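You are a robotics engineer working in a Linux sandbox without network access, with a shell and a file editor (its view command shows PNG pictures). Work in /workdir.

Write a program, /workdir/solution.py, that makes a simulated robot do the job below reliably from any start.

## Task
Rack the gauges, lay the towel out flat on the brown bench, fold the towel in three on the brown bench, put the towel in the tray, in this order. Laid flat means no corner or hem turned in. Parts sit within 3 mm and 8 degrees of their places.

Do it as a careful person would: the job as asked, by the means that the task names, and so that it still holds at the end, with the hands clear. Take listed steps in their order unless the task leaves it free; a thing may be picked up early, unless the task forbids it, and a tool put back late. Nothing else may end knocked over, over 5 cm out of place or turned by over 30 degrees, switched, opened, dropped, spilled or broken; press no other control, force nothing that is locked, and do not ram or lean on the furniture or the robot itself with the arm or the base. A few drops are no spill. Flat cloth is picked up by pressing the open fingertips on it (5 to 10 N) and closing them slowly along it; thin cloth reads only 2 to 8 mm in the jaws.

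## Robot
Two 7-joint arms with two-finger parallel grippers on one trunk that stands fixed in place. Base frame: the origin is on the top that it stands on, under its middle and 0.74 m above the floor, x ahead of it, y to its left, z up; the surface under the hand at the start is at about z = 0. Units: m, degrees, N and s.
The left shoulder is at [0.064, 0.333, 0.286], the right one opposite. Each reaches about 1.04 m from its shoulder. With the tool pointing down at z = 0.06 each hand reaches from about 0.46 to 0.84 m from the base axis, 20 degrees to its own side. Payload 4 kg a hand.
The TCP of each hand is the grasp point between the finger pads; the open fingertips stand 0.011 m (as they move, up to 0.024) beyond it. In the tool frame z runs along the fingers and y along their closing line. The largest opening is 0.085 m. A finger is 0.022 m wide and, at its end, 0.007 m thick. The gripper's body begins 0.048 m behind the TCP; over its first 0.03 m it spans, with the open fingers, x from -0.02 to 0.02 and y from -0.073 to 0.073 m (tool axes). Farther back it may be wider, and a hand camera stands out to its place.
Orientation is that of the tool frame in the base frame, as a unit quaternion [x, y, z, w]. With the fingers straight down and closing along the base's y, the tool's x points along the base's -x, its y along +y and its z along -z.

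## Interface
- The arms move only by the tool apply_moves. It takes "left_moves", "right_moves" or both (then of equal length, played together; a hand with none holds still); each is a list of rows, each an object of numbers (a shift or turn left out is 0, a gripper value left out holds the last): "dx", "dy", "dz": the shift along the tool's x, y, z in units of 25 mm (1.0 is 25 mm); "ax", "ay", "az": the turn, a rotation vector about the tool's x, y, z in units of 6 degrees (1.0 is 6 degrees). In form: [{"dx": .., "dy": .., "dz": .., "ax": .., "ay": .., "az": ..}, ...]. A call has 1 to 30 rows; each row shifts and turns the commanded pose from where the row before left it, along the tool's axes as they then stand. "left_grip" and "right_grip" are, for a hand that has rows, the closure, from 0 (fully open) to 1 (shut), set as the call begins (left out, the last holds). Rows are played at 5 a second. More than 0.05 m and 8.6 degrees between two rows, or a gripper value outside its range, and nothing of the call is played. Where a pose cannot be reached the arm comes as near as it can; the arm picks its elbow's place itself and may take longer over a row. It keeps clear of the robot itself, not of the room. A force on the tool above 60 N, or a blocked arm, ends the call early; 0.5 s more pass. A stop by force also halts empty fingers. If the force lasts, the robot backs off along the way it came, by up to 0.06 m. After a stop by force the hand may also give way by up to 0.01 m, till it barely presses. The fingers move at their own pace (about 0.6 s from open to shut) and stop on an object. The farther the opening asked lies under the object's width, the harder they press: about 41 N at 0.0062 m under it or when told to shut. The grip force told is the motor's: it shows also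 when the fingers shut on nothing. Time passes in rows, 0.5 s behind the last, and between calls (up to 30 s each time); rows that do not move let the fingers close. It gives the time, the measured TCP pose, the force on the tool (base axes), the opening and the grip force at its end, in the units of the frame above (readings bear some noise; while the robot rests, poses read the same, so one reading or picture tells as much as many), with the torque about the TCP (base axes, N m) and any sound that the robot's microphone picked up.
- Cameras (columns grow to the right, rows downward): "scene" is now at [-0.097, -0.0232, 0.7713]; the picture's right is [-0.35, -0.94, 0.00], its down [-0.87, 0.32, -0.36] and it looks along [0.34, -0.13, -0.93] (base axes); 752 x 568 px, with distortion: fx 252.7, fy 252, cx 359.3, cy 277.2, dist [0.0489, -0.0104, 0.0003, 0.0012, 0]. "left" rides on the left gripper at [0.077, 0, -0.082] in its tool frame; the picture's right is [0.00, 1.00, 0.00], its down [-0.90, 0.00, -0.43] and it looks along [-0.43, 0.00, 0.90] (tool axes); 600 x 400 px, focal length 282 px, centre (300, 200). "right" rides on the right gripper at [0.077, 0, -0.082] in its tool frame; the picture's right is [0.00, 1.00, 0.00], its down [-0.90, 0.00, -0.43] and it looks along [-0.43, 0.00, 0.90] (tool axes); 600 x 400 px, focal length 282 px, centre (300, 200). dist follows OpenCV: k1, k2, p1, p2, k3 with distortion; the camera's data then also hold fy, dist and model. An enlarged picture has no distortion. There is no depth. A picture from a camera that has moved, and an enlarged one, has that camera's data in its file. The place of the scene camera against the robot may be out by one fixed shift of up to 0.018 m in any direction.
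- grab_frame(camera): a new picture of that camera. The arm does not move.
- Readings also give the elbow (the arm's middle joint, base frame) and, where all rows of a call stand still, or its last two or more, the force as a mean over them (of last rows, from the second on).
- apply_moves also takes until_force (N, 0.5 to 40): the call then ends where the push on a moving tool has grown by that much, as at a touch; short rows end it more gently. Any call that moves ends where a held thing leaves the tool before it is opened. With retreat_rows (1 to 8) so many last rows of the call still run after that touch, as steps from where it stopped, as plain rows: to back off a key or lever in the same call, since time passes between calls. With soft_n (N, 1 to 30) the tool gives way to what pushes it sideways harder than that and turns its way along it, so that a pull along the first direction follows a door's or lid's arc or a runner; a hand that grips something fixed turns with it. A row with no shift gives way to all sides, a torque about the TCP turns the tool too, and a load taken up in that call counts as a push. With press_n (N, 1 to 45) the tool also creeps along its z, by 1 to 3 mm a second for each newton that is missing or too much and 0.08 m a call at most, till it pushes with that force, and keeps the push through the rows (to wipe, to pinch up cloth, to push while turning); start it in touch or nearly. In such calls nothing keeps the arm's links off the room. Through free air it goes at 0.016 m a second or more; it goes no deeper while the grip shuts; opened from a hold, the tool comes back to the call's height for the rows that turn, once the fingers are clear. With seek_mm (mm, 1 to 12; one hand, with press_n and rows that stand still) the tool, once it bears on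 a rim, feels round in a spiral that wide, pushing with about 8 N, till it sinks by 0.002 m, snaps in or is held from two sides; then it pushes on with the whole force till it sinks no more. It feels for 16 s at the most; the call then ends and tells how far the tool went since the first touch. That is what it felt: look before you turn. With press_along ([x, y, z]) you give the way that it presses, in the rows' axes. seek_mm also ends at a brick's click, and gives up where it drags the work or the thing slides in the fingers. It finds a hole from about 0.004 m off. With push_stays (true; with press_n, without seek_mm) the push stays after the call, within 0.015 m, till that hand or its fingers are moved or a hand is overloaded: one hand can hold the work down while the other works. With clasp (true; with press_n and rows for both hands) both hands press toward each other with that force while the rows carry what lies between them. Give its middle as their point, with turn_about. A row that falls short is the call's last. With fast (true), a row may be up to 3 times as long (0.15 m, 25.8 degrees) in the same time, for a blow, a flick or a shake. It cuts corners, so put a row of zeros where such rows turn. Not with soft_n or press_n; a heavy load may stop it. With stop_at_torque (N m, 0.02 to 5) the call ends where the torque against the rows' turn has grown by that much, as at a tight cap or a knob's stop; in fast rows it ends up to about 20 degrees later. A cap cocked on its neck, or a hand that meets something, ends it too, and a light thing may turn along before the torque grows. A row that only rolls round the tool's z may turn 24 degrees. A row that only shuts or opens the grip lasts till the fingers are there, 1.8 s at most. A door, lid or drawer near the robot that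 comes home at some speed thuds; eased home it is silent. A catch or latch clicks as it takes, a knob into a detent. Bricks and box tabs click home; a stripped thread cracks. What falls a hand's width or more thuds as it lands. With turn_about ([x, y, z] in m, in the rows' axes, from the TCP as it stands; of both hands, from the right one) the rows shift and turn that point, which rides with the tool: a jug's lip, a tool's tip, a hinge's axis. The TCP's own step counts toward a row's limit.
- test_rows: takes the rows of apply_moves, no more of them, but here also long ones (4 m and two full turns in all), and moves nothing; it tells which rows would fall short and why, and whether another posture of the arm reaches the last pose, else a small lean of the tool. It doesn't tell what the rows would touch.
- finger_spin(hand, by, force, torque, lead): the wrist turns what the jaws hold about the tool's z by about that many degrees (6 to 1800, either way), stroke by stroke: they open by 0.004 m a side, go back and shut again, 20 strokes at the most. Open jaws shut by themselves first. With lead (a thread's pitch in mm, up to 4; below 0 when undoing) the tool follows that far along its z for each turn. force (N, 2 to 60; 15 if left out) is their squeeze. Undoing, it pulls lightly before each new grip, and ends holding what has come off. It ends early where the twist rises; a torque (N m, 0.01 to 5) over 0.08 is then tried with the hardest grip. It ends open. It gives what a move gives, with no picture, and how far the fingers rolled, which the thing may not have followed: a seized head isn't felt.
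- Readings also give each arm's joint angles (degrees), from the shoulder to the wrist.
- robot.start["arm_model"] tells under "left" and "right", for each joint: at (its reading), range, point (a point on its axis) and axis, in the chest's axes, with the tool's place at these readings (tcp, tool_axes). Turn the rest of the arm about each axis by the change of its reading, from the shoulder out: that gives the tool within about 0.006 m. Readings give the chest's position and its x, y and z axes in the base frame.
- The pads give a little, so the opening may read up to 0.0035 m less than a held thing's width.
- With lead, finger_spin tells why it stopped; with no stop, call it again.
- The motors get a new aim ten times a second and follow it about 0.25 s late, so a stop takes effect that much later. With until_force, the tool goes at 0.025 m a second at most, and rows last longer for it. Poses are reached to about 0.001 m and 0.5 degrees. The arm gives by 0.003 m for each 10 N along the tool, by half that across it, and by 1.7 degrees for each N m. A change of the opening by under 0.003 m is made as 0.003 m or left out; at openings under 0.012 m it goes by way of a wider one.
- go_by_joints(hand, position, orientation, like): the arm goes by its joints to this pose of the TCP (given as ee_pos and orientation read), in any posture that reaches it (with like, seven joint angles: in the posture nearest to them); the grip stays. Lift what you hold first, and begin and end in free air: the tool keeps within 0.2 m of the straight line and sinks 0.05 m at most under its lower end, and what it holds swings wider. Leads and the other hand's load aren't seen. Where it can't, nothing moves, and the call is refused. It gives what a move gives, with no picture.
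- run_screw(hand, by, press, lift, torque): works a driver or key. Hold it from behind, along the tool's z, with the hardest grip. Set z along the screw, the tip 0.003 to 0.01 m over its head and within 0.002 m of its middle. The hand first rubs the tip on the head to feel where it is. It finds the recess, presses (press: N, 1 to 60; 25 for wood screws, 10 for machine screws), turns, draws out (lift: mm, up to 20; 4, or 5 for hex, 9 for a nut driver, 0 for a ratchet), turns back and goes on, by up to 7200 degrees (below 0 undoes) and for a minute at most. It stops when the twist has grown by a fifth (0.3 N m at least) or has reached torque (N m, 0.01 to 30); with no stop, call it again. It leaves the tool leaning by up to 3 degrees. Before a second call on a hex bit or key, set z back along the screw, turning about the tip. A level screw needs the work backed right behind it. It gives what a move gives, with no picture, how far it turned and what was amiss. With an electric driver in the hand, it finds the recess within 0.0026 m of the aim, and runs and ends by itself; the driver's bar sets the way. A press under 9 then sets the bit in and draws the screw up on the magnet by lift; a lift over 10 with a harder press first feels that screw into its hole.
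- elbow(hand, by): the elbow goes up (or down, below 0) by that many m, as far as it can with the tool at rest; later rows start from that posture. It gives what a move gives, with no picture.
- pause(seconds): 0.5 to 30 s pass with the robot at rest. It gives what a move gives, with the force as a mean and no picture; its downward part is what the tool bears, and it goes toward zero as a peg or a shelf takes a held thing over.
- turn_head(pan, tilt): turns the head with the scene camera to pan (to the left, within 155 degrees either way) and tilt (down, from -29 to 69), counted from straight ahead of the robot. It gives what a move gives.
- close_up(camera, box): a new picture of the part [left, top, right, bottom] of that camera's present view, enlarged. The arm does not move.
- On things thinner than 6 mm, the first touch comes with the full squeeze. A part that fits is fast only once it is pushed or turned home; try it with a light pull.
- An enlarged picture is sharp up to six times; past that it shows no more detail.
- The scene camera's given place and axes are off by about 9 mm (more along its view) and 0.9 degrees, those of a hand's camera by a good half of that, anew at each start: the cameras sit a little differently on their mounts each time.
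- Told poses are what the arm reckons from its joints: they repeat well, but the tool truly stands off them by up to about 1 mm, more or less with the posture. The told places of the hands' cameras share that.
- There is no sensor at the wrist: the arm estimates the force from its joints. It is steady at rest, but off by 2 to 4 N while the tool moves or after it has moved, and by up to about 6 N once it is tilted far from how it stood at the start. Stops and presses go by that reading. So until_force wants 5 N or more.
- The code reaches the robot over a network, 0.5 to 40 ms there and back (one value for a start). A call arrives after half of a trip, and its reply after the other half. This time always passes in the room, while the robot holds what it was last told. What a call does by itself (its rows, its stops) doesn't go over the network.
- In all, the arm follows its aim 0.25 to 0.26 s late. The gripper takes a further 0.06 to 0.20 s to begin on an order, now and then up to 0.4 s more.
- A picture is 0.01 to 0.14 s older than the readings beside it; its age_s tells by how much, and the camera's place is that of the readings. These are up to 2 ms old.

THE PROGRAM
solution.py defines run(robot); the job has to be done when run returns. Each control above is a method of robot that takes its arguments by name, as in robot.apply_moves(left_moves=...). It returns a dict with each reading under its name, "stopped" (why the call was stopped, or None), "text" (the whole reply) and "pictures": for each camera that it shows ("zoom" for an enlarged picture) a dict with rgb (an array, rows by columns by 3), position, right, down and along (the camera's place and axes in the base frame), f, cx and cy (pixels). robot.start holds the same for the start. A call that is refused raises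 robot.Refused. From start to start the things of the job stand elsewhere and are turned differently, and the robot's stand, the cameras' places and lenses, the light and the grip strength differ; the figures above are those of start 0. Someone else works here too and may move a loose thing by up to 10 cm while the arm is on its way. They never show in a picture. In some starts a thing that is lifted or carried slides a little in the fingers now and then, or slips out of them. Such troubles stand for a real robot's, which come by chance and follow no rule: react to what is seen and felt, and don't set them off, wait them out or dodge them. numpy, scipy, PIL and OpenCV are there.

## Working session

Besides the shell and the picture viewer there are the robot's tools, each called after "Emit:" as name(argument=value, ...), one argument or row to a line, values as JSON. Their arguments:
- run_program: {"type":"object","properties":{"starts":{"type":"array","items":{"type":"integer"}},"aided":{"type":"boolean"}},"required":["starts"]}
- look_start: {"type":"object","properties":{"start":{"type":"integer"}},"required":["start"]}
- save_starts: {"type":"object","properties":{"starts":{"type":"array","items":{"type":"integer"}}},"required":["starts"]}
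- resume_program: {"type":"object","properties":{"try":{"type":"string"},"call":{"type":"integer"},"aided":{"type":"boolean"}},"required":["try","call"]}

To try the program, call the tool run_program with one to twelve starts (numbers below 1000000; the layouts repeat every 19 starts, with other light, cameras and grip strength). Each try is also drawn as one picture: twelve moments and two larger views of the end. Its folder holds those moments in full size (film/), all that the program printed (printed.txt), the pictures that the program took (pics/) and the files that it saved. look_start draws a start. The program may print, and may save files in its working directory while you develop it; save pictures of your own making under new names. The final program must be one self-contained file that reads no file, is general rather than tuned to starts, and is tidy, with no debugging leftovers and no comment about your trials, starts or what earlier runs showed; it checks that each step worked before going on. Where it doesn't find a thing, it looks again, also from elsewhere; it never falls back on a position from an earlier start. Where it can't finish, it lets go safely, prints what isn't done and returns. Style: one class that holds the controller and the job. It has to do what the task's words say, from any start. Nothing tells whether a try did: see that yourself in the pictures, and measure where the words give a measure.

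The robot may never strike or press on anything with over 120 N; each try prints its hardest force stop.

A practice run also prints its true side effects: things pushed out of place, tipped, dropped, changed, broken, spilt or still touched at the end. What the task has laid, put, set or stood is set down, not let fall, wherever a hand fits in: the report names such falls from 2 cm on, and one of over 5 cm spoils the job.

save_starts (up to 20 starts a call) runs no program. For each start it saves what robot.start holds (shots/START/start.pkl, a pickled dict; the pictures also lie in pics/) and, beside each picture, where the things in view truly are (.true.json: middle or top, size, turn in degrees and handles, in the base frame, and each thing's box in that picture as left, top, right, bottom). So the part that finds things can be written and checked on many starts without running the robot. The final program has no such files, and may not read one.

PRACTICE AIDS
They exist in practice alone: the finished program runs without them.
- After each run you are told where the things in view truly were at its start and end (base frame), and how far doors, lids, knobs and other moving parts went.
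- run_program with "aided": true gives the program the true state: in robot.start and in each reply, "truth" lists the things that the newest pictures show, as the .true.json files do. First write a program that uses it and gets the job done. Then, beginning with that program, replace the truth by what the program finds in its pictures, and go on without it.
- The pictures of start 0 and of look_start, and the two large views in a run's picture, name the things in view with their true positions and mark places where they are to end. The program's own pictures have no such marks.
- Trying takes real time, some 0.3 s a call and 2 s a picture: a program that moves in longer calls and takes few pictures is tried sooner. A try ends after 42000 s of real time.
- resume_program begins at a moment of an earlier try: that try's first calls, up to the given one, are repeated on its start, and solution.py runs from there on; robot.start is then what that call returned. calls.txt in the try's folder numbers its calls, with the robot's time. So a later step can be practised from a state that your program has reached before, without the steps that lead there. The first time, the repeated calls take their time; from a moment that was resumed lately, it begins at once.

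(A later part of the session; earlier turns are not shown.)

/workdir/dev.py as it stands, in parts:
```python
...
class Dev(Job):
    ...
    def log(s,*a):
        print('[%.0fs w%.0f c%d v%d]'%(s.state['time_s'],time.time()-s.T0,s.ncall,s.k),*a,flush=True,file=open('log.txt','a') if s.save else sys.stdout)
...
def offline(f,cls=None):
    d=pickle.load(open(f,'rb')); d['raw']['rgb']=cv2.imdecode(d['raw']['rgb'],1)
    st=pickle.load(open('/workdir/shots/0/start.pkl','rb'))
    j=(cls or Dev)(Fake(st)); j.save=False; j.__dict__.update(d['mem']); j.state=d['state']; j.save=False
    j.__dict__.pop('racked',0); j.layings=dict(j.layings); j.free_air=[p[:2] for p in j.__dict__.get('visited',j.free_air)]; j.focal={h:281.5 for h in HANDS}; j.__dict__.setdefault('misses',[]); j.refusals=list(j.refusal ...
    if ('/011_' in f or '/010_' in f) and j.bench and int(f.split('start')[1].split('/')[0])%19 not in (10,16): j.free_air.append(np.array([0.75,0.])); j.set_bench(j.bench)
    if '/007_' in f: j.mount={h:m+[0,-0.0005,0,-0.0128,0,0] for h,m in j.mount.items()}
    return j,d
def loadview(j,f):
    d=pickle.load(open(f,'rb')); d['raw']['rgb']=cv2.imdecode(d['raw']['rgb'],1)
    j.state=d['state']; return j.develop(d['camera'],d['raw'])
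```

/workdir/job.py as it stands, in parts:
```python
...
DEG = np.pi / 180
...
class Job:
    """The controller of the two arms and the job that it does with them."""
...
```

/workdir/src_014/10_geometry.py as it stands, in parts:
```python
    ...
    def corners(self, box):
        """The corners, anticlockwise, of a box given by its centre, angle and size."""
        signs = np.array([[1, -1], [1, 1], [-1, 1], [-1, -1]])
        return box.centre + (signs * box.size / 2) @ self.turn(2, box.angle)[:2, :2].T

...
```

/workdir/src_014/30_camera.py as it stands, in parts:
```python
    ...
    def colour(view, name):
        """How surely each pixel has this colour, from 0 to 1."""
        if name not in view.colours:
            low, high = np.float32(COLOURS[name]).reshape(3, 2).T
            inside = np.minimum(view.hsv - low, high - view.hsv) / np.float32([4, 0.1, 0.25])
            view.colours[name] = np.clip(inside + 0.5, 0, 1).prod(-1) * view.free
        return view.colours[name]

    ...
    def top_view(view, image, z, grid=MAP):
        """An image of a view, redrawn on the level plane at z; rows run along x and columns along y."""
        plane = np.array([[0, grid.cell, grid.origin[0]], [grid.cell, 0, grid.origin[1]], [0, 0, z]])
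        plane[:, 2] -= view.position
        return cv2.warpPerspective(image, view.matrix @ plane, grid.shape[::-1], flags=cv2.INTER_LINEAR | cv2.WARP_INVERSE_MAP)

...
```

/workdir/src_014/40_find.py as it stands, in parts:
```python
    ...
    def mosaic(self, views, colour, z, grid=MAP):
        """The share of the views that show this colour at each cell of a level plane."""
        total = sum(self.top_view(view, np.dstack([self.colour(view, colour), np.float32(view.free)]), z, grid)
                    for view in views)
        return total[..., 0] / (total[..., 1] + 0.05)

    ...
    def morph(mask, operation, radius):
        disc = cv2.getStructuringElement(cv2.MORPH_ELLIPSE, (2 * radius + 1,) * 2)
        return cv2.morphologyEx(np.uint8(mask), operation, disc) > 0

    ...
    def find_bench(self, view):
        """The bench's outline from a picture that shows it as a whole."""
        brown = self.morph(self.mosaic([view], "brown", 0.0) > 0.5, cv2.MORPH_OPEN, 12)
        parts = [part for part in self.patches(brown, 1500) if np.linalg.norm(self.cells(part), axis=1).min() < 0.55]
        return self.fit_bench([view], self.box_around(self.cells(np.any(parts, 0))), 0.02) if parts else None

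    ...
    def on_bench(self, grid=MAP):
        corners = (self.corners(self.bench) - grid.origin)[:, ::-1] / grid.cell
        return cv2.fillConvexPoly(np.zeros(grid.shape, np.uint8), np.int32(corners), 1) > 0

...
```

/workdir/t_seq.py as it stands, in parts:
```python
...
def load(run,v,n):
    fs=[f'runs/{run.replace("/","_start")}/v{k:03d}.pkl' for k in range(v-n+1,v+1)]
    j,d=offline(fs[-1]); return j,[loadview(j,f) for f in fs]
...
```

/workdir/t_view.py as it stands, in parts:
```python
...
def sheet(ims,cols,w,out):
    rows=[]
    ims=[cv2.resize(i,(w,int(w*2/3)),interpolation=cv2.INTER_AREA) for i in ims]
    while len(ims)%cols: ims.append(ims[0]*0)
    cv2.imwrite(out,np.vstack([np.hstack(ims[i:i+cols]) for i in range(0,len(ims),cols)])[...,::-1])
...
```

```bash
cd /workdir; cat src/30_camera.py; cat dev.py
```

```text
    # ------------------------------------------------------------------ cameras

    def picture(self, camera, box=None):
        """A new picture with its camera's data, corrected for the mount of a hand's camera."""
        if box is None:
            raw = self.call("grab_frame", camera=camera)["pictures"][camera]
        else:
            raw = self.call("close_up", camera=camera, box=[int(edge) for edge in box])["pictures"]["zoom"]
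        return self.develop(camera, raw)

    def develop(self, camera, raw):
        rgb, axes = raw["rgb"], np.array([raw["right"], raw["down"], raw["along"]])
        lens = np.array([[raw["f"], 0, raw["cx"] - 0.5], [0, raw.get("fy", raw["f"]), raw["cy"] - 0.5], [0, 0, 1]])
        if "dist" in raw:
            rgb = cv2.undistort(rgb, lens, np.array(raw["dist"], float))
        mount = self.mount.get(camera, np.zeros(6))
        position = raw["position"] + mount[:3] @ axes
        matrix = lens @ Rotation.from_rotvec(mount[3:]).as_matrix().T @ axes
        view = Record(camera=camera, rgb=rgb, position=position, matrix=matrix, focal=raw["f"],
                      log=np.log(rgb.astype(np.float32) + 12), colours={}, blurred={})
        view.free = self.free_of_robot(view)
        view.hsv = cv2.cvtColor(cv2.GaussianBlur(rgb.astype(np.float32) / 255, (0, 0), 0.7), cv2.COLOR_RGB2HSV)
        hue, saturation, value = np.moveaxis(view.hsv, -1, 0)
        hue[hue > 300] -= 360
        brown = (np.abs(hue - 22) < 9) & (np.abs(saturation - 0.38) < 0.2) & (view.free > 0)
        value /= np.percentile(value[brown], 65) if brown.mean() > 0.03 else 0.45
        return view

    @staticmethod
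    def colour(view, name):
        """How surely each pixel has this colour, from 0 to 1."""
        if name not in view.colours:
            low, high = np.float32(COLOURS[name]).reshape(3, 2).T
            inside = np.minimum(view.hsv - low, high - view.hsv) / np.float32([4, 0.1, 0.25])
            view.colours[name] = np.clip(inside + 0.5, 0, 1).prod(-1) * view.free
        return view.colours[name]

    @staticmethod
    def pixels(view, points):
        rays = ((points - view.position).reshape(-1, 3) @ view.matrix.T).reshape(np.shape(points))
        return rays[..., :2] / np.maximum(rays[..., 2:], 1e-3)

    @staticmethod
    def ground(view, pixels, z):
        rays = np.concatenate([pixels, np.ones_like(pixels[..., :1])], -1) @ np.linalg.inv(view.matrix).T
        return view.position + rays * (z - view.position[2]) / rays[..., 2:]

    def free_of_robot(self, view):
        """The pixels that look downward and that the robot doesn't cover."""
        rows, columns = np.indices(view.rgb.shape[:2])
        rays = np.dstack([columns, rows, np.ones_like(rows)]) @ np.linalg.inv(view.matrix).T
        free = np.uint8(rays[..., 2] < -0.3 * np.linalg.norm(rays, axis=-1))
        balls = [self.fixed_balls()]
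        for hand in HANDS:
            position, rotation = self.pose(hand)
            arm, tool = self.balls(hand, position, rotation, self.width(hand))
            balls.append(arm[:8])
            if hand != view.camera:
                balls += [arm[8:], tool]
                continue
            half, tip = self.width(hand) / 2, 0.013 + 0.013 * np.sqrt(max(0, 1 - (self.width(hand) / OPENING) ** 2))
            for side, (outer, front) in product((-1, 1), ((0.010, tip), (0.018, tip - 0.02), (0.05, tip - 0.045))):
                block = np.array(list(product((-0.012, 0.015), side * (half + np.array([-0.001, outer])),
                                              (front, -0.05))))
                cv2.fillConvexPoly(free, cv2.convexHull(np.int32(self.pixels(view, position + block @ rotation.T))), 0)
        for ball in np.concatenate(balls):
            if (ball[:3] - view.position) @ view.matrix[2] > 1.5 * ball[3]:
                shell = ball[:3] + 1.08 * ball[3] * self.shell()
                cv2.fillConvexPoly(free, cv2.convexHull(np.int32(self.pixels(view, shell).clip(-3e4, 3e4))), 0)
        return free

    def shell(self):
        """Points spread evenly over a unit sphere."""
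        z = np.linspace(-1, 1, 60)
        return self.at(np.sqrt(1 - z * z)[:, None] * self.unit(2.4 * np.arange(60)), z)

    def close_look(self, hand, points, margin=1.3):
        """An enlarged picture of the part of the hand's view that shows these points."""
        position, rotation = self.pose(hand)
        local = ((np.reshape(points, (-1, 3)) - position) @ rotation - CAMERA_PLACE) @ CAMERA_AXES.T
        local -= self.mount[hand][:3]
        pixels = local[:, :2] / np.maximum(local[:, 2:], 0.02) * self.focal[hand] + [300, 200]
        half = np.clip((np.ptp(pixels, axis=0) / [600, 400]).max() * margin, 0.2, 1) * np.array([300, 200])
        centre = np.clip((pixels.min(0) + pixels.max(0)) / 2, half, [600, 400] - half)
        return self.picture(hand, None if half[0] > 270 else [*(centre - half), *(centre + half)])

    @staticmethod
    def top_view(view, image, z, grid=MAP):
        """An image of a view, redrawn on the level plane at z; rows run along x and columns along y."""
        plane = np.array([[0, grid.cell, grid.origin[0]], [grid.cell, 0, grid.origin[1]], [0, 0, z]])
        plane[:, 2] -= view.position
        return cv2.warpPerspective(image, view.matrix @ plane, grid.shape[::-1], flags=cv2.INTER_LINEAR | cv2.WARP_INVERSE_MAP)

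    @staticmethod
    def grid_around(centre, reach, cell=MAP.cell):
        return Record(origin=centre[:2] - reach, shape=(int(2 * reach / cell) + 1,) * 2, cell=cell)

    @staticmethod
    def cells(mask, grid=MAP):
        return grid.origin + np.argwhere(mask) * grid.cell

    @staticmethod
    def strokes(line, count):
        """A straight line between two points, as count short strokes."""
        points = np.linspace(*np.array(line, float), count + 1)
        return np.stack([points[:-1], points[1:]], -2)

    @staticmethod
    def contrast(view, strokes, reach, masked=True):
        """How strong an edge a view has along rows of strokes, comparing what lies reach to either side; in pixels."""
        reach = max(1.0, round(2 * reach) / 2)
        if reach not in view.blurred:
            view.blurred[reach] = cv2.GaussianBlur(view.log, (0, 0), 0.6 * reach)
        strokes = np.float32(strokes)
        middle, along = (strokes[..., 0, :] + strokes[..., 1, :]) / 2, strokes[..., 1, :] - strokes[..., 0, :]
        along *= reach / (np.hypot(along[..., :1], along[..., 1:]) + 1e-6)

        def change(step):
            first, second = (cv2.remap(view.blurred[reach], side, None, cv2.INTER_LINEAR, borderMode=cv2.BORDER_REPLICATE)
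                             for side in (middle + step, middle - step))
            return np.sqrt(np.einsum("...i,...i", first - second, first - second))

        strength = np.maximum(0, change(along[..., ::-1] * np.float32([1, -1])) - 1.5 * change(along))
        strength /= strength + 0.2
        if masked:
            strength = np.where(cv2.remap(view.free, middle, None, cv2.INTER_NEAREST) > 0, strength, 0.15)
        return strength.mean(-1)

    def edge_score(self, view, strokes, reach, masked=True):
        """The same for strokes and a reach in space."""
        distance = np.median(np.linalg.norm(strokes[::20, ::5, 0] - view.position, axis=-1))
        return self.contrast(view, self.pixels(view, strokes), reach * view.focal / distance, masked)

    def search(self, score, start, spread, coarse, count=150):
        """The parameters that score best, by a random search that narrows as the edges are taken sharper."""
        mean, spread = np.array(start, float), np.array(spread, float)
        cover = np.diag(spread ** 2)
        for index, share in enumerate(np.linspace(1, 0, 3 + len(spread)).tolist() + [0, 0]):
            trials = self.random.multivariate_normal(mean, cover, count * (1 if index else 5))
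            scores = score(trials, coarse * share ** 1.5) - 0.0004 * (((trials - start) / spread) ** 2).sum(1)
            best = trials[np.argsort(-scores)[:count // 12]]
            mean, cover = best.mean(0), 1.6 * np.cov(best.T) + 2e-5 * np.diag(spread ** 2)
        return mean, scores.max()

    def fit_outline(self, views, outline, start, spread, coarse):
        """Fit an outline, a function from trial parameters to strokes in space, to the views' edges."""
        def score(trials, reach):
            strokes = outline(trials)
            return np.mean([self.edge_score(view, strokes, reach) for view in views], 0)

        return self.search(score, start, spread, coarse, 50 * len(spread))

    def calibrate(self, hand):
        """Find how a hand's camera truly sits on its mount from where it sees the open finger pads."""
        view = self.picture(hand)
        self.focal[hand] = view.focal
        edges = []
        for side in (-1, 1):
            def point(x, y, z):
                return [x, side * (self.width(hand) / 2 + y), z]
            edges += [self.strokes([point(*a), point(*b)], count) for a, b, count in PAD_EDGES]
        edges = (np.concatenate(edges) - CAMERA_PLACE) @ CAMERA_AXES.T

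        def score(trials, reach):
            local = edges - trials[:, None, None, :3]
            local -= np.cross(trials[:, None, None, 3:], local)
            return self.contrast(view, local[..., :2] / local[..., 2:] * view.focal + [299.5, 199.5], reach, False)

        self.mount[hand], _ = self.search(score, np.zeros(6), MOUNT_SPREAD, 5, 500)

    def viewpoint(self, hand, target, height):
        """A pose from which the hand's camera, about so high up, has the target well clear of the fingers."""
        offset = target[:2] - self.shoulder[hand][:2]
        swing = self.bearing(offset)
        distance = np.linalg.norm(offset)
        radii = np.arange(0.25, 0.75, 0.02)
        tilts = np.arctan2(distance - radii, height) + 14 * DEG
        rotations = self.attitude(np.full(len(radii), swing), tilts)
        positions = self.at(self.shoulder[hand][:2] + radii[:, None] * self.unit(swing), height) - rotations @ CAMERA_PLACE
        cost = (np.abs(radii - distance) + 5 * np.maximum(0, 7 * DEG - self.slack(hand, positions, rotations))
                + 20 * np.maximum(0, 0.03 - self.clearance(hand, positions, rotations, OPENING))
                + 20 * np.maximum(0, self.overhang(hand, positions, rotations)))
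        return positions[cost.argmin()], rotations[cost.argmin()]

import sys,os,time,pickle,copy
sys.path.insert(0,'/workdir')
from job import *
import job
np.set_printoptions(precision=4,suppress=True,linewidth=200)
class Dev(Job):
    verbose=False
    def __init__(s,robot):
        s.T0=time.time(); s.k=0; s.ncall=0
        super().__init__(robot)
    def log(s,*a):
        print('[%.0fs w%.0f c%d v%d]'%(s.state['time_s'],time.time()-s.T0,s.ncall,s.k),*a,flush=True,file=open('log.txt','a') if s.save else sys.stdout)
    def note(s,*a):
        s.log(*a)
        t=s.thing('towel') if a[0] in('towel',) else None
        if t: s.log('   TRUE',t.get('lies_open'),t.get('top_z'),t.get('own_corners'))
    def call(s,control,**k):
        try: r=super().call(control,**k)
        except s.robot.Refused as e:
            g=(np.array(k['position']),Rotation.from_quat(k['orientation']).as_matrix()) if 'position' in k else None
            s.log('!! refused',control,str(e)[:40],g and (k['hand'],g[0],round(s.clearance(k['hand'],*g),3),round(s.clearance(k['hand'],*s.aim[k['hand']]),3),sys._getframe(3).f_code.co_name,sys._getframe(4).f_code.co_name)); raise
        s.ncall+=1
        if s.room is not None:
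            for h in HANDS:
                o=s.outside(s.room,np.array(s.state[h+'_elbow']))+0.055
                if o>0.0 and control=='apply_moves': s.log('!! elbow near wall',h,round(o,3),s.state[h+'_elbow'])
        if control=='go_by_joints' and r['stopped']: s.log('!! joints',r['stopped'])
        for h in HANDS:
            if h+'_moves' in k:
                e=np.linalg.norm(s.placed(h,s.posture(h,*s.pose(h)))[2]-s.state[h+'_elbow'])
                if e>0.1: s.log('elbow off',h,round(e,3),s.state[h+'_joint angles'])
        if control=='apply_moves':
            txt=[l for l in r['text'].split('\n') if 'reach' in l or 'sound' in l or 'heard' in l]
            if txt or (r['stopped'] and 'as was asked' not in r['stopped']): s.log('!!',r['stopped'],txt)
        return r
    def develop(s,camera,raw):
        v=super().develop(camera,raw)
        s.k+=1
        if s.save:
            st={k:x for k,x in s.state.items() if k!='pictures'}
            r=dict(raw); r['rgb']=cv2.imencode('.png',raw['rgb'])[1]
            pickle.dump(dict(camera=camera,raw=r,state=st,who=sys._getframe(2).f_code.co_name+'/'+sys._getframe(3).f_code.co_name,
                mem=s.memory()),open('v%03d.pkl'%s.k,'wb'))
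        return v
    save=True
    def memory(s): return {k:x for k,x in s.__dict__.items() if k not in('robot','state','random','T0','k')}
    def thing(s,name):
        for t in s.state.get('truth') or []:
            if t['name'].startswith(name): return t
class Fake:
    Refused=KeyError
    def __init__(s,start): s.start=start
def offline(f,cls=None):
    d=pickle.load(open(f,'rb')); d['raw']['rgb']=cv2.imdecode(d['raw']['rgb'],1)
    st=pickle.load(open('/workdir/shots/0/start.pkl','rb'))
    j=(cls or Dev)(Fake(st)); j.save=False; j.__dict__.update(d['mem']); j.state=d['state']; j.save=False
    j.__dict__.pop('racked',0); j.layings=dict(j.layings); j.free_air=[p[:2] for p in j.__dict__.get('visited',j.free_air)]; j.focal={h:281.5 for h in HANDS}; j.__dict__.setdefault('misses',[]); j.refusals=list(j.refusals); j.askew=set(j.askew); j.room=j.room or j.bench; j.last_holds=j.__dict__.get('last_holds')
    if ('/011_' in f or '/010_' in f) and j.bench and int(f.split('start')[1].split('/')[0])%19 not in (10,16): j.free_air.append(np.array([0.75,0.])); j.set_bench(j.bench)
    if '/007_' in f: j.mount={h:m+[0,-0.0005,0,-0.0128,0,0] for h,m in j.mount.items()}
    return j,d
def loadview(j,f):
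    d=pickle.load(open(f,'rb')); d['raw']['rgb']=cv2.imdecode(d['raw']['rgb'],1)
    j.state=d['state']; return j.develop(d['camera'],d['raw'])
```

```bash
cd /workdir; cat > t_bench.py <<'EOF'
from dev import *
import glob,re
for r in sorted(glob.glob('runs/01[0124]_start*'),key=lambda r:(int(r.split('start')[1])%19,r)):
    fs=sorted(glob.glob(r+'/v*.pkl')); out=[]; last=None
    for f in fs:
        d=pickle.load(open(f,'rb')); b=d['mem'].get('bench')
        if b is not None and (last is None or np.abs(b.centre-last.centre).max()>1e-6):
            last=b; c=Job.corners(Job.__new__(Job),b); out.append('%s x%.3f..%.3f y%.3f..%.3f a%.0f'%(f[-8:-4],c[:,0].min(),c[:,0].max(),c[:,1].min(),c[:,1].max(),b.angle/DEG%180))
        if int(f[-7:-4])>45: break
    print(int(r.split('start')[1])%19,r[5:],' | '.join(out))
EOF
python3 t_bench.py
```

```text
0 010_start38 v008 x-0.232..0.526 y-0.856..0.527 a90 | v013 x-0.219..0.528 y-0.877..0.526 a90
0 011_start57 v008 x-0.264..0.522 y-0.847..0.532 a90 | v013 x-0.231..0.526 y-0.869..0.531 a89
0 014_start95 v010 x-0.233..0.853 y-0.762..0.635 a67 | v014 x-0.236..0.839 y-0.760..0.625 a67
1 010_start39 v008 x-0.219..0.524 y-0.572..0.818 a90 | v013 x-0.225..0.524 y-0.571..0.831 a90
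1 011_start58 v008 x-0.217..0.521 y-0.569..0.864 a90 | v013 x-0.223..0.523 y-0.569..0.825 a90
1 014_start96 v010 x-0.260..0.523 y-0.573..0.839 a90 | v015 x-0.225..0.524 y-0.562..0.830 a90
2 010_start40 v008 x-0.211..0.524 y-0.573..0.823 a90 | v013 x-0.225..0.525 y-0.566..0.826 a90
2 011_start59 v008 x-0.248..0.523 y-0.570..0.829 a90 | v013 x-0.215..0.524 y-0.569..0.835 a90
2 012_start78 v010 x-0.220..0.523 y-0.569..0.818 a90 | v015 x-0.222..0.527 y-0.568..0.823 a90
3 010_start41 v008 x-0.265..0.525 y-0.521..0.909 a90 | v013 x-0.215..0.522 y-0.522..0.865 a90
3 011_start60 v008 x-0.218..0.518 y-0.522..0.888 a90 | v013 x-0.224..0.519 y-0.522..0.879 a90
3 012_start79 v010 x-0.227..0.522 y-0.524..0.876 a90 | v015 x-0.226..0.526 y-0.526..0.867 a90
3 014_start98 v010 x-0.236..0.524 y-0.522..0.887 a90 | v015 x-0.220..0.525 y-0.521..0.884 a90
4 010_start42 v008 x-0.256..0.520 y-0.574..0.816 a90 | v014 x-0.224..0.520 y-0.573..0.819 a90
4 011_start61 v008 x-0.219..0.522 y-0.572..0.810 a90 | v013 x-0.225..0.523 y-0.564..0.828 a90 | v028 x-0.225..0.523 y-0.564..0.828 a90
4 014_start99 v010 x-0.235..0.521 y-0.572..0.818 a90 | v015 x-0.226..0.521 y-0.574..0.830 a90 | v042 x-0.224..0.521 y-0.574..0.831 a90
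5 010_start43 v008 x-0.250..0.524 y-0.572..0.816 a90 | v013 x-0.217..0.525 y-0.565..0.826 a90
5 011_start62 v008 x-0.260..0.521 y-0.570..0.867 a90 | v013 x-0.224..0.520 y-0.569..0.829 a90 | v028 x-0.224..0.520 y-0.568..0.829 a90
5 014_start100 v010 x-0.216..0.523 y-0.572..0.823 a90 | v015 x-0.219..0.523 y-0.571..0.832 a90
6 010_start44 v008 x-0.228..0.523 y-0.882..0.530 a90 | v013 x-0.220..0.522 y-0.873..0.529 a90 | v038 x-0.220..0.522 y-0.874..0.528 a90
6 012_start82 v010 x-0.213..0.519 y-0.891..0.529 a90 | v015 x-0.227..0.519 y-0.873..0.528 a90
6 014_start101 v010 x-0.227..0.523 y-0.903..0.527 a90 | v015 x-0.219..0.524 y-0.869..0.526 a90
7 011_start64 v008 x-0.223..0.520 y-0.834..0.531 a90 | v013 x-0.216..0.525 y-0.859..0.530 a90
7 014_start102 v010 x-0.231..0.519 y-0.869..0.530 a90 | v015 x-0.240..0.518 y-0.868..0.530 a90
8 010_start46 v008 x-0.218..0.523 y-0.571..0.829 a90 | v013 x-0.220..0.523 y-0.563..0.831 a90
8 011_start65 v008 x-0.245..0.523 y-0.569..0.821 a90 | v013 x-0.222..0.524 y-0.568..0.833 a90
9 012_start85 v010 x-0.234..0.521 y-0.869..0.532 a90 | v015 x-0.230..0.523 y-0.868..0.534 a90 | v034 x-0.230..0.523 y-0.868..0.534 a90
9 014_start104 v010 x-0.254..0.526 y-0.854..0.530 a90 | v015 x-0.217..0.526 y-0.875..0.529 a90 | v034 x-0.216..0.526 y-0.875..0.529 a90
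10 010_start48 v008 x-0.486..1.029 y-0.625..0.891 a45 | v013 x-0.483..1.010 y-0.626..0.878 a46
10 011_start67 v008 x-0.484..1.041 y-0.624..0.900 a45 | v013 x-0.483..1.038 y-0.623..0.898 a45 | v027 x-0.482..1.029 y-0.624..0.894 a45
10 012_start86 v010 x-0.484..1.037 y-0.623..0.900 a45 | v015 x-0.484..1.047 y-0.623..0.914 a45
10 014_start105 v010 x-0.486..1.064 y-0.627..0.922 a45 | v015 x-0.489..1.055 y-0.627..0.920 a45
11 010_start49 v008 x-0.228..0.521 y-0.569..0.828 a90 | v013 x-0.228..0.523 y-0.562..0.834 a90
11 012_start87 v010 x-0.220..0.520 y-0.569..0.829 a90 | v015 x-0.224..0.521 y-0.562..0.832 a90
12 010_start50 v008 x-0.215..0.522 y-0.572..0.819 a90 | v013 x-0.224..0.524 y-0.573..0.824 a90 | v038 x-0.224..0.524 y-0.573..0.827 a90 | v043 x-0.223..0.524 y-0.573..0.828 a90
12 011_start69 v008 x-0.201..0.523 y-0.569..0.806 a90 | v013 x-0.226..0.523 y-0.568..0.834 a90
13 012_start89 v010 x-0.234..0.522 y-0.577..0.828 a90 | v015 x-0.225..0.523 y-0.583..0.832 a90
14 012_start90 v010 x-0.263..0.523 y-0.567..0.813 a90 | v015 x-0.220..0.529 y-0.566..0.819 a90 | v022 x-0.221..0.530 y-0.566..0.820 a90
15 011_start72 v008 x-0.250..0.522 y-0.518..0.889 a90 | v013 x-0.215..0.526 y-0.513..0.868 a90
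15 012_start91 v010 x-0.231..0.522 y-0.520..0.906 a90 | v015 x-0.219..0.524 y-0.519..0.869 a90 | v038 x-0.218..0.524 y-0.520..0.869 a90
15 014_start110 v010 x-0.247..0.523 y-0.521..0.942 a90 | v015 x-0.224..0.525 y-0.520..0.945 a90
16 010_start54 v008 x-0.063..0.685 y-0.961..0.423 a90 | v013 x-0.066..0.687 y-0.970..0.423 a90
16 011_start73 v008 x-0.063..0.681 y-0.934..0.422 a90 | v013 x-0.066..0.676 y-0.971..0.419 a90
16 012_start92 v010 x-0.066..0.681 y-0.945..0.422 a90 | v015 x-0.069..0.663 y-0.976..0.422 a90
16 014_start111 v010 x-0.065..0.680 y-0.923..0.420 a90 | v015 x-0.067..0.675 y-0.973..0.420 a90
17 012_start93 v010 x-0.271..0.522 y-0.519..0.892 a90 | v015 x-0.220..0.523 y-0.519..0.879 a90
17 014_start112 v010 x-0.244..0.522 y-0.518..0.831 a90 | v015 x-0.220..0.524 y-0.518..0.868 a90
18 012_start94 v010 x-0.221..0.521 y-0.571..0.832 a90 | v015 x-0.225..0.522 y-0.569..0.830 a90
```

```bash
cd /workdir; cat > t_b2.py <<'EOF'
from dev import *
r='runs/014_start95'
j,d=offline(r+'/v009.pkl'); print(d['camera'],d['who'])
v=loadview(j,r+'/v009.pkl')
sh=j.mosaic([v],'brown',0.0)
brown=j.morph(sh>0.5,cv2.MORPH_OPEN,12)
top=j.top_view(v,v.rgb,0.0)
a=np.hstack([top,np.dstack([sh*255,brown*255,sh*255]).astype(np.uint8)])[::-1,::-1]
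a=cv2.resize(a,None,fx=.65,fy=.65)
b=np.zeros((568,a.shape[1],3),np.uint8); b[:,:752]=v.rgb
cv2.imwrite('v/sheet.png',np.vstack([a,b])[...,::-1])
print(j.find_bench(v))
EOF
python3 t_b2.py
```

```text
scene get_ready/attempt
namespace(centre=array([ 0.3226, -0.0581]), size=array([1.2218, 0.6163]), angle=1.1674220970246443)
```

View /workdir/v/sheet.png

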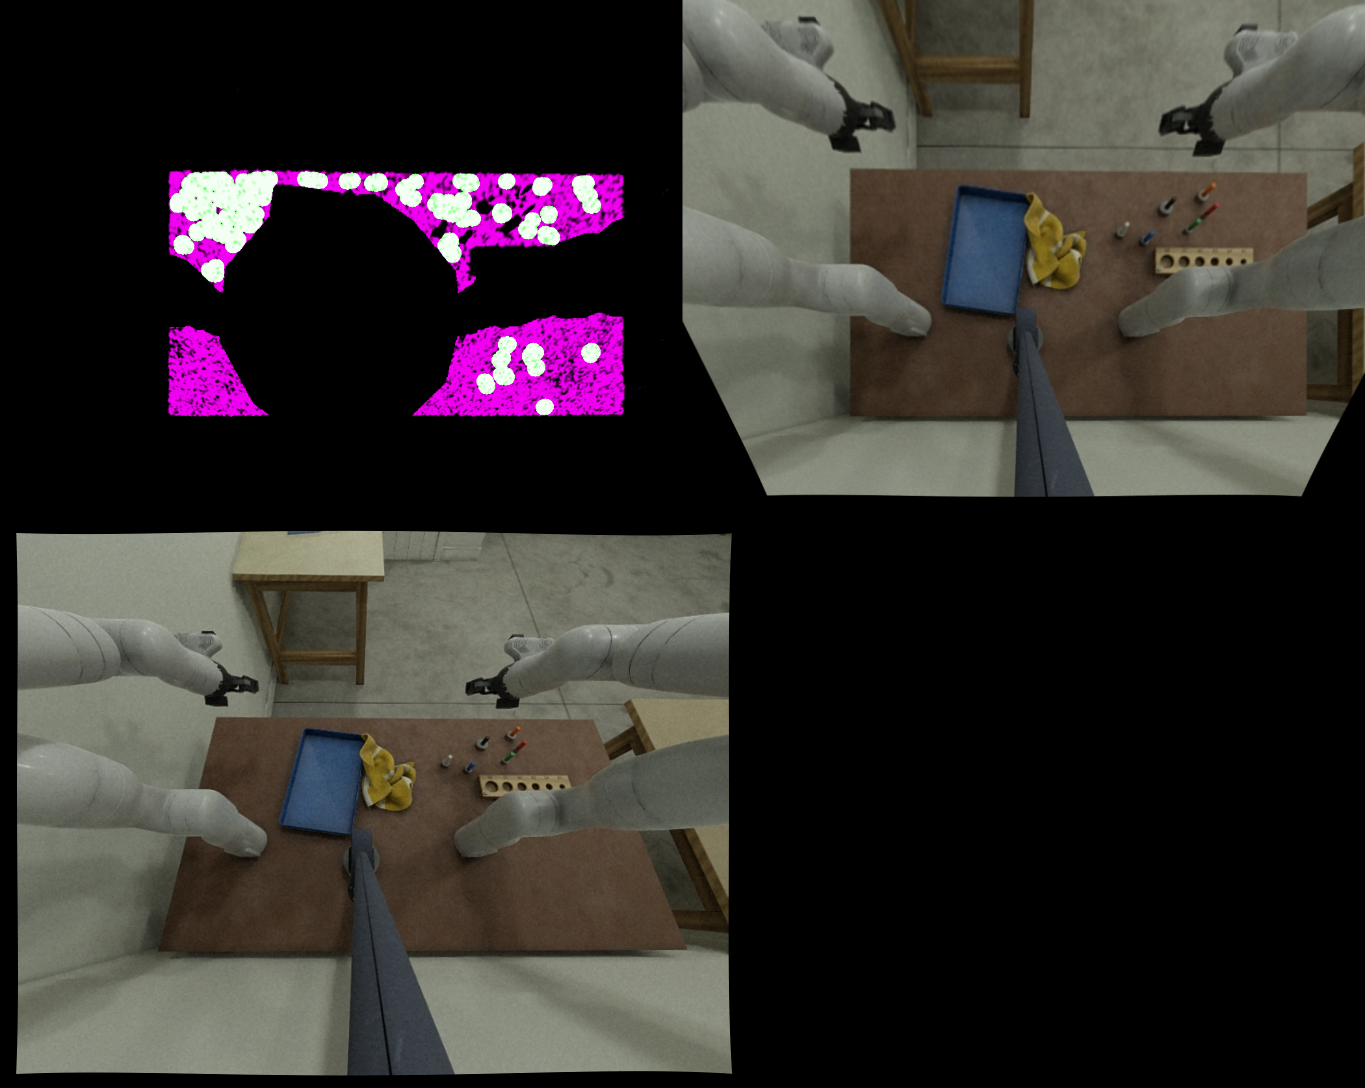

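```bash
cd /workdir; cat > t_b3.py <<'EOF'
from dev import *
import glob
out={}
for r in sorted(glob.glob('runs/01[0124]_start*'),key=lambda r:(int(r.split('start')[1])%19,r)):
    fs=sorted(glob.glob(r+'/v*.pkl'))
    for k,f in enumerate(fs[:12]):
        d=pickle.load(open(f,'rb'))
        if d['camera']=='scene': break
    j,d=offline(f); v=loadview(j,f)
    b=pickle.load(open(fs[20],'rb'))['mem']['bench']
    if r.endswith('95'): b=pickle.load(open('runs/011_start57/v020.pkl','rb'))['mem']['bench']
    j.bench=b
    hsv=j.top_view(v,v.hsv,0.0); free=j.top_view(v,v.free,0.0)>0
    m=j.morph(j.on_bench(),cv2.MORPH_ERODE,15)&free
    x=hsv[m]; x=x[(x[:,0]<36)&(x[:,1]>0.12)]
    sh=j.mosaic([v],'brown',0.0)
    print(r[5:],'hue',np.percentile(x[:,0],[5,25,50,75,95]).round(0),'sat',np.percentile(x[:,1],[5,50,95]).round(2),'val',np.percentile(x[:,2],[5,50,95]).round(2),'rgb',np.median(j.top_view(v,v.rgb,0.0)[m],0),'share',np.median(sh[m]).round(2))
EOF
python3 t_b3.py
```

```text
010_start38 hue [21. 23. 23. 24. 26.] sat [0.33 0.39 0.47] val [0.59 0.99 1.19] rgb [101.  77.  62.] share 0.95
011_start57 hue [15. 19. 21. 23. 27.] sat [0.13 0.18 0.27] val [0.63 1.09 1.26] rgb [99. 88. 83.] share 0.73
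014_start95 hue [26. 27. 28. 30. 31.] sat [0.34 0.39 0.49] val [0.61 0.98 1.19] rgb [80. 63. 48.] share 0.93
010_start39 hue [18. 19. 20. 21. 23.] sat [0.24 0.3  0.37] val [0.64 0.96 1.26] rgb [102.  84.  74.] share 0.95
011_start58 hue [16. 18. 19. 21. 23.] sat [0.24 0.3  0.38] val [0.64 0.99 1.31] rgb [111.  89.  81.] share 0.95
014_start96 hue [15. 17. 19. 20. 22.] sat [0.21 0.29 0.36] val [0.67 1.   1.31] rgb [105.  86.  78.] share 0.95
010_start40 hue [24. 25. 26. 26. 28.] sat [0.26 0.33 0.41] val [0.62 0.97 1.37] rgb [82. 68. 58.] share 0.95
011_start59 hue [22. 24. 25. 26. 28.] sat [0.26 0.32 0.4 ] val [0.64 0.98 1.3 ] rgb [86. 71. 61.] share 0.95
012_start78 hue [25. 26. 26. 27. 29.] sat [0.27 0.34 0.41] val [0.64 0.93 1.26] rgb [91. 76. 64.] share 0.95
010_start41 hue [20. 21. 22. 23. 24.] sat [0.27 0.33 0.4 ] val [0.67 1.05 1.31] rgb [104.  84.  73.] share 0.95
011_start60 hue [19. 21. 22. 23. 26.] sat [0.22 0.31 0.39] val [0.54 0.98 1.27] rgb [85. 69. 60.] share 0.95
012_start79 hue [19. 20. 21. 22. 23.] sat [0.28 0.34 0.41] val [0.65 1.   1.28] rgb [82. 65. 57.] share 0.95
014_start98 hue [19. 21. 22. 23. 24.] sat [0.37 0.43 0.5 ] val [0.61 0.97 1.27] rgb [95. 70. 56.] share 0.95
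010_start42 hue [16. 18. 20. 21. 24.] sat [0.22 0.28 0.36] val [0.67 0.98 1.29] rgb [94. 81. 75.] share 0.95
011_start61 hue [21. 22. 23. 24. 25.] sat [0.26 0.32 0.4 ] val [0.64 0.98 1.3 ] rgb [99. 80. 69.] share 0.95
014_start99 hue [21. 22. 22. 23. 25.] sat [0.29 0.35 0.43] val [0.68 0.99 1.35] rgb [106.  85.  72.] share 0.95
010_start43 hue [26. 27. 28. 28. 30.] sat [0.32 0.37 0.45] val [0.63 1.01 1.28] rgb [86. 71. 57.] share 0.95
011_start62 hue [13. 16. 18. 19. 22.] sat [0.2  0.26 0.35] val [0.62 1.01 1.33] rgb [75. 62. 58.] share 0.95
014_start100 hue [20. 21. 22. 23. 24.] sat [0.29 0.36 0.44] val [0.65 0.98 1.31] rgb [89. 70. 59.] share 0.95
010_start44 hue [18. 20. 21. 22. 24.] sat [0.26 0.31 0.4 ] val [0.56 0.99 1.17] rgb [97. 77. 67.] share 0.95
012_start82 hue [21. 23. 24. 25. 27.] sat [0.17 0.23 0.31] val [0.62 0.99 1.18] rgb [125. 108.  97.] share 0.95
014_start101 hue [23. 24. 24. 25. 26.] sat [0.33 0.38 0.47] val [0.52 1.   1.17] rgb [94. 73. 59.] share 0.95
011_start64 hue [22. 22. 23. 24. 25.] sat [0.26 0.31 0.4 ] val [0.55 0.99 1.14] rgb [118.  96.  84.] share 0.95
014_start102 hue [23. 24. 24. 25. 26.] sat [0.27 0.33 0.41] val [0.61 0.97 1.17] rgb [114.  92.  77.] share 0.95
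010_start46 hue [24. 25. 26. 27. 29.] sat [0.32 0.37 0.45] val [0.65 0.95 1.32] rgb [92. 76. 63.] share 0.95
011_start65 hue [24. 25. 26. 26. 27.] sat [0.33 0.38 0.45] val [0.69 0.99 1.32] rgb [145. 117.  97.] share 0.95
012_start85 hue [17. 19. 20. 20. 23.] sat [0.23 0.28 0.36] val [0.66 1.   1.17] rgb [129. 104.  92.] share 0.95
014_start104 hue [22. 22. 23. 23. 25.] sat [0.31 0.36 0.45] val [0.59 0.99 1.15] rgb [132. 103.  85.] share 0.95
010_start48 hue [20. 22. 22. 23. 25.] sat [0.35 0.44 0.5 ] val [0.72 0.97 1.22] rgb [88. 68. 55.] share 0.95
011_start67 hue [22. 23. 24. 25. 27.] sat [0.28 0.34 0.4 ] val [0.71 0.95 1.2 ] rgb [79. 66. 56.] share 0.95
012_start86 hue [24. 25. 26. 27. 28.] sat [0.3  0.37 0.43] val [0.67 0.94 1.16] rgb [85. 72. 58.] share 0.95
014_start105 hue [20. 21. 22. 23. 24.] sat [0.4  0.46 0.51] val [0.69 0.94 1.14] rgb [83. 62. 48.] share 0.95
010_start49 hue [24. 25. 26. 26. 28.] sat [0.34 0.41 0.48] val [0.63 0.97 1.29] rgb [96. 75. 59.] share 0.95
012_start87 hue [23. 24. 24. 25. 27.] sat [0.35 0.41 0.49] val [0.65 0.96 1.29] rgb [91. 71. 56.] share 0.95
010_start50 hue [19. 20. 21. 22. 24.] sat [0.31 0.37 0.45] val [0.63 0.99 1.36] rgb [80. 62. 54.] share 0.95
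011_start69 hue [21. 22. 22. 23. 25.] sat [0.34 0.41 0.49] val [0.58 0.92 1.24] rgb [89. 67. 55.] share 0.95
012_start89 hue [21. 22. 23. 24. 26.] sat [0.17 0.25 0.32] val [0.68 0.97 1.24] rgb [98. 85. 77.] share 0.95
012_start90 hue [24. 25. 26. 27. 28.] sat [0.38 0.44 0.52] val [0.65 1.01 1.29] rgb [99. 77. 59.] share 0.95
011_start72 hue [23. 24. 24. 25. 27.] sat [0.3  0.36 0.45] val [0.63 1.   1.3 ] rgb [78. 63. 53.] share 0.95
012_start91 hue [22. 23. 23. 24. 26.] sat [0.34 0.41 0.48] val [0.68 0.98 1.33] rgb [85. 65. 52.] share 0.95
014_start110 hue [22. 23. 23. 23. 25.] sat [0.35 0.41 0.48] val [0.69 1.   1.29] rgb [111.  85.  68.] share 0.95
010_start54 hue [21. 22. 23. 23. 24.] sat [0.41 0.46 0.49] val [0.75 0.96 1.04] rgb [116.  84.  64.] share 0.95
011_start73 hue [23. 24. 24. 25. 26.] sat [0.4  0.45 0.49] val [0.67 0.94 1.07] rgb [98. 73. 55.] share 0.95
012_start92 hue [20. 21. 22. 22. 23.] sat [0.34 0.39 0.43] val [0.71 0.96 1.08] rgb [96. 73. 60.] share 0.95
014_start111 hue [15. 18. 19. 21. 23.] sat [0.25 0.3  0.35] val [0.69 0.96 1.09] rgb [79. 63. 56.] share 0.95
012_start93 hue [23. 24. 25. 26. 27.] sat [0.28 0.35 0.43] val [0.59 1.   1.25] rgb [98. 80. 66.] share 0.95
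014_start112 hue [16. 19. 21. 22. 24.] sat [0.16 0.24 0.3 ] val [0.72 1.   1.31] rgb [95. 84. 77.] share 0.95
012_start94 hue [21. 22. 23. 24. 26.] sat [0.31 0.38 0.45] val [0.66 0.95 1.3 ] rgb [91. 72. 59.] share 0.95
```

```bash
cd /workdir; cat > t_wb.py <<'EOF'
from dev import *
import glob
rows=[]
for r in sorted(glob.glob('runs/01[0124]_start*'),key=lambda r:(int(r.split('start')[1])%19,r)):
    fs=sorted(glob.glob(r+'/v*.pkl')); got={}
    for f in fs[40:][::-1]:
        d=pickle.load(open(f,'rb'))
        if d['who'].startswith('sight_pinch') and d['camera'] not in got:
            j,d=offline(f); v=loadview(j,f)
            y=j.morph(j.colour(v,'yellow')>0.5,cv2.MORPH_ERODE,3); 
            near=j.morph(y,cv2.MORPH_CLOSE,14)&~j.morph(y,cv2.MORPH_DILATE,5)&(v.hsv[...,1]<0.3)&(v.free>0)
            h,s,_=np.moveaxis(v.hsv,-1,0)
            b=j.morph((h>5)&(h<36)&(s>0.13)&(s<0.6)&(v.free>0),cv2.MORPH_ERODE,4)
            if near.sum()>200 and b.sum()>20000 and y.sum()>10000:
                got[d['camera']]=[np.median(v.rgb[m].astype(float),0) for m in (b,y,near)]
        if len(got)==2: break
    for c,x in got.items():
        x=np.array(x); rows.append(x)
        hsv=cv2.cvtColor(np.float32(x[None]/255),cv2.COLOR_RGB2HSV)[0]
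        print(r[5:],c[0],' '.join('%3.0f %.2f %.2f |'%tuple(q) for q in hsv))
pickle.dump(np.array(rows),open('v/wb.pkl','wb'))
X=np.log(np.array(rows)); C=X-X[...,1:2]
print('mean',C.mean(0),'\nstd',C.std(0)); print('std after bench wb',(C-C[:,:1]).std(0)); print('half',(C-0.7*C[:,:1]).std(0))
EOF
python3 t_wb.py
```

```text
010_start38 r  22 0.39 0.43 |  48 0.66 0.90 |  46 0.07 0.95 |
010_start38 l  26 0.32 0.37 |  52 0.67 0.67 | 108 0.05 0.76 |
011_start57 l  20 0.37 0.50 |  45 0.71 0.87 |  37 0.14 0.74 |
011_start57 r  21 0.26 0.58 |  49 0.63 0.86 | 100 0.02 0.95 |
014_start95 r  23 0.40 0.40 |  48 0.71 0.78 |  50 0.11 0.82 |
014_start95 l  22 0.38 0.34 |  47 0.71 0.69 |  46 0.09 0.75 |
010_start39 l  18 0.33 0.46 |  46 0.69 0.70 |  39 0.12 0.65 |
010_start39 r  20 0.33 0.54 |  46 0.69 0.75 |  40 0.17 0.63 |
011_start58 l  21 0.38 0.48 |  45 0.68 0.74 |  37 0.14 0.87 |
011_start58 r  23 0.28 0.44 |  54 0.67 0.67 |  65 0.14 0.33 |
014_start96 r  18 0.32 0.40 |  48 0.63 0.88 |  38 0.05 0.93 |
014_start96 l  16 0.26 0.59 |  47 0.60 0.87 |  27 0.04 0.89 |
010_start40 r  24 0.32 0.45 |  49 0.70 0.69 |  73 0.07 0.78 |
010_start40 l  22 0.35 0.45 |  48 0.70 0.78 |  45 0.07 0.84 |
011_start59 r  20 0.33 0.42 |  48 0.68 0.76 |  51 0.07 0.76 |
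011_start59 l  22 0.36 0.39 |  45 0.68 0.69 |  41 0.08 0.83 |
012_start78 l  23 0.41 0.51 |  43 0.71 0.67 |  40 0.21 0.61 |
012_start78 r  25 0.40 0.47 |  46 0.78 0.69 |  46 0.21 0.58 |
010_start41 r  21 0.29 0.51 |  47 0.68 0.74 |  47 0.09 0.75 |
010_start41 l  23 0.29 0.50 |  50 0.67 0.74 |  77 0.07 0.76 |
011_start60 l  18 0.28 0.50 |  50 0.63 0.87 |  60 0.06 0.78 |
011_start60 r  19 0.24 0.55 |  51 0.63 0.81 |  72 0.02 0.87 |
012_start79 l  21 0.36 0.50 |  44 0.71 0.67 |  41 0.12 0.66 |
012_start79 r  22 0.37 0.41 |  45 0.76 0.64 |  45 0.13 0.62 |
014_start98 r  22 0.38 0.43 |  46 0.75 0.53 |  45 0.11 0.71 |
014_start98 l  22 0.41 0.40 |  46 0.70 0.71 |  38 0.09 0.79 |
010_start42 l  20 0.31 0.33 |  48 0.68 0.64 |  52 0.04 0.71 |
010_start42 r  18 0.29 0.37 |  49 0.65 0.67 |  90 0.02 0.76 |
011_start61 l  21 0.37 0.47 |  45 0.68 0.74 |  37 0.12 0.76 |
011_start61 r  21 0.40 0.27 |  46 0.71 0.67 |  39 0.09 0.73 |
014_start99 l  20 0.31 0.51 |  47 0.68 0.67 |  50 0.07 0.66 |
014_start99 r  22 0.34 0.47 |  47 0.64 0.84 |  42 0.07 0.93 |
010_start43 r  27 0.37 0.42 |  49 0.71 0.76 |  60 0.07 0.80 |
011_start62 l  22 0.29 0.36 |  49 0.71 0.51 |  60 0.09 0.60 |
011_start62 r  24 0.23 0.47 |  50 0.66 0.56 |  71 0.12 0.67 |
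014_start100 l  22 0.39 0.32 |  46 0.76 0.43 |  48 0.13 0.46 |
014_start100 r  23 0.38 0.32 |  48 0.72 0.66 |  51 0.08 0.72 |
010_start44 r  22 0.31 0.46 |  48 0.74 0.62 |  75 0.06 0.82 |
012_start82 r  23 0.29 0.53 |  50 0.65 0.84 |  56 0.08 0.85 |
012_start82 l  22 0.30 0.48 |  48 0.71 0.68 |  57 0.10 0.80 |
014_start101 r  20 0.34 0.41 |  46 0.66 0.62 |  47 0.05 0.76 |
011_start64 l  30 0.39 0.42 |  49 0.68 0.75 |  62 0.12 0.82 |
014_start102 l  26 0.34 0.55 |  48 0.68 0.72 |  54 0.11 0.74 |
014_start102 r  23 0.32 0.51 |  48 0.67 0.71 |  50 0.06 0.85 |
010_start46 l  25 0.37 0.35 |  49 0.70 0.75 |  60 0.06 0.80 |
010_start46 r  25 0.41 0.38 |  48 0.72 0.82 |  52 0.10 0.89 |
011_start65 r  27 0.37 0.53 |  49 0.67 0.81 |  57 0.10 0.90 |
011_start65 l  25 0.34 0.60 |  48 0.65 0.88 |  44 0.10 0.93 |
014_start104 r  22 0.35 0.55 |  48 0.66 0.83 |  35 0.08 0.89 |
014_start104 l  21 0.39 0.45 |  47 0.63 0.92 |  39 0.09 0.97 |
010_start48 r  25 0.40 0.44 |  46 0.70 0.84 |  44 0.11 0.93 |
010_start48 l  24 0.43 0.44 |  47 0.72 0.80 |  43 0.21 0.74 |
011_start67 l  23 0.26 0.40 |  48 0.71 0.53 | 103 0.04 0.77 |
011_start67 r  21 0.31 0.42 |  48 0.65 0.62 |  60 0.05 0.69 |
012_start86 r  25 0.30 0.44 |  50 0.63 0.73 |  80 0.06 0.73 |
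012_start86 l  22 0.23 0.46 |  49 0.68 0.55 | 105 0.04 0.71 |
014_start105 r  22 0.40 0.45 |  45 0.75 0.67 |  39 0.15 0.73 |
014_start105 l  22 0.37 0.37 |  47 0.69 0.70 |  47 0.09 0.75 |
010_start49 l  24 0.40 0.53 |  46 0.70 0.81 |  43 0.17 0.69 |
012_start87 l  23 0.41 0.39 |  44 0.73 0.54 |  44 0.16 0.55 |
012_start87 r  24 0.37 0.41 |  49 0.66 0.75 |  71 0.05 0.83 |
010_start50 r  21 0.39 0.31 |  47 0.71 0.65 |  43 0.08 0.70 |
011_start69 l  21 0.38 0.48 |  45 0.72 0.71 |  44 0.14 0.61 |
011_start69 r  23 0.42 0.47 |  46 0.72 0.88 |  38 0.16 0.82 |
012_start89 l  22 0.31 0.47 |  48 0.61 0.73 |  67 0.05 0.76 |
012_start89 r  22 0.32 0.39 |  48 0.70 0.63 |  47 0.12 0.76 |
012_start90 l  27 0.41 0.55 |  46 0.72 0.66 |  52 0.17 0.70 |
012_start90 r  27 0.45 0.52 |  47 0.71 0.89 |  46 0.16 0.98 |
011_start72 l  23 0.34 0.51 |  48 0.64 0.85 |  47 0.08 0.90 |
012_start91 r  24 0.41 0.45 |  45 0.71 0.67 |  46 0.14 0.72 |
012_start91 l  25 0.42 0.35 |  47 0.73 0.70 |  54 0.10 0.76 |
014_start110 l  21 0.38 0.80 |  44 0.71 0.96 |  36 0.14 0.98 |
014_start110 r  21 0.41 0.56 |  45 0.67 0.96 |  42 0.11 1.00 |
010_start54 r  24 0.37 0.51 |  47 0.73 0.91 |  55 0.10 1.00 |
010_start54 l  22 0.39 0.57 |  44 0.70 0.78 |  46 0.20 0.95 |
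011_start73 r  25 0.41 0.36 |  47 0.76 0.63 |  47 0.13 0.70 |
011_start73 l  25 0.41 0.44 |  47 0.71 0.75 |  52 0.11 0.84 |
012_start92 l  20 0.38 0.48 |  45 0.71 0.80 |  38 0.13 0.83 |
012_start92 r  18 0.37 0.32 |  44 0.71 0.55 |  41 0.10 0.64 |
014_start111 l  22 0.29 0.34 |  49 0.66 0.60 |  87 0.06 0.58 |
012_start93 r  23 0.36 0.49 |  46 0.69 0.62 |  46 0.13 0.65 |
012_start93 l  24 0.37 0.48 |  49 0.68 0.89 |  48 0.06 0.95 |
014_start112 l  19 0.25 0.59 |  50 0.65 0.78 |  62 0.10 0.77 |
014_start112 r  19 0.27 0.46 |  49 0.65 0.71 |  60 0.04 0.78 |
012_start94 l  24 0.38 0.50 |  45 0.70 0.68 |  47 0.13 0.70 |
012_start94 r  22 0.34 0.45 |  49 0.63 0.81 |  60 0.05 0.89 |
mean [[ 0.2475  0.     -0.1872]
 [ 0.1577  0.     -1.0144]
 [ 0.0176  0.     -0.084 ]] 
std [[0.037  0.     0.0477]
 [0.0308 0.     0.0983]
 [0.024  0.     0.0366]]
std after bench wb [[0.     0.     0.    ]
 [0.0235 0.     0.0842]
 [0.0225 0.     0.0404]]
half [[0.0111 0.     0.0143]
 [0.0196 0.     0.0859]
 [0.0155 0.     0.0326]]
```

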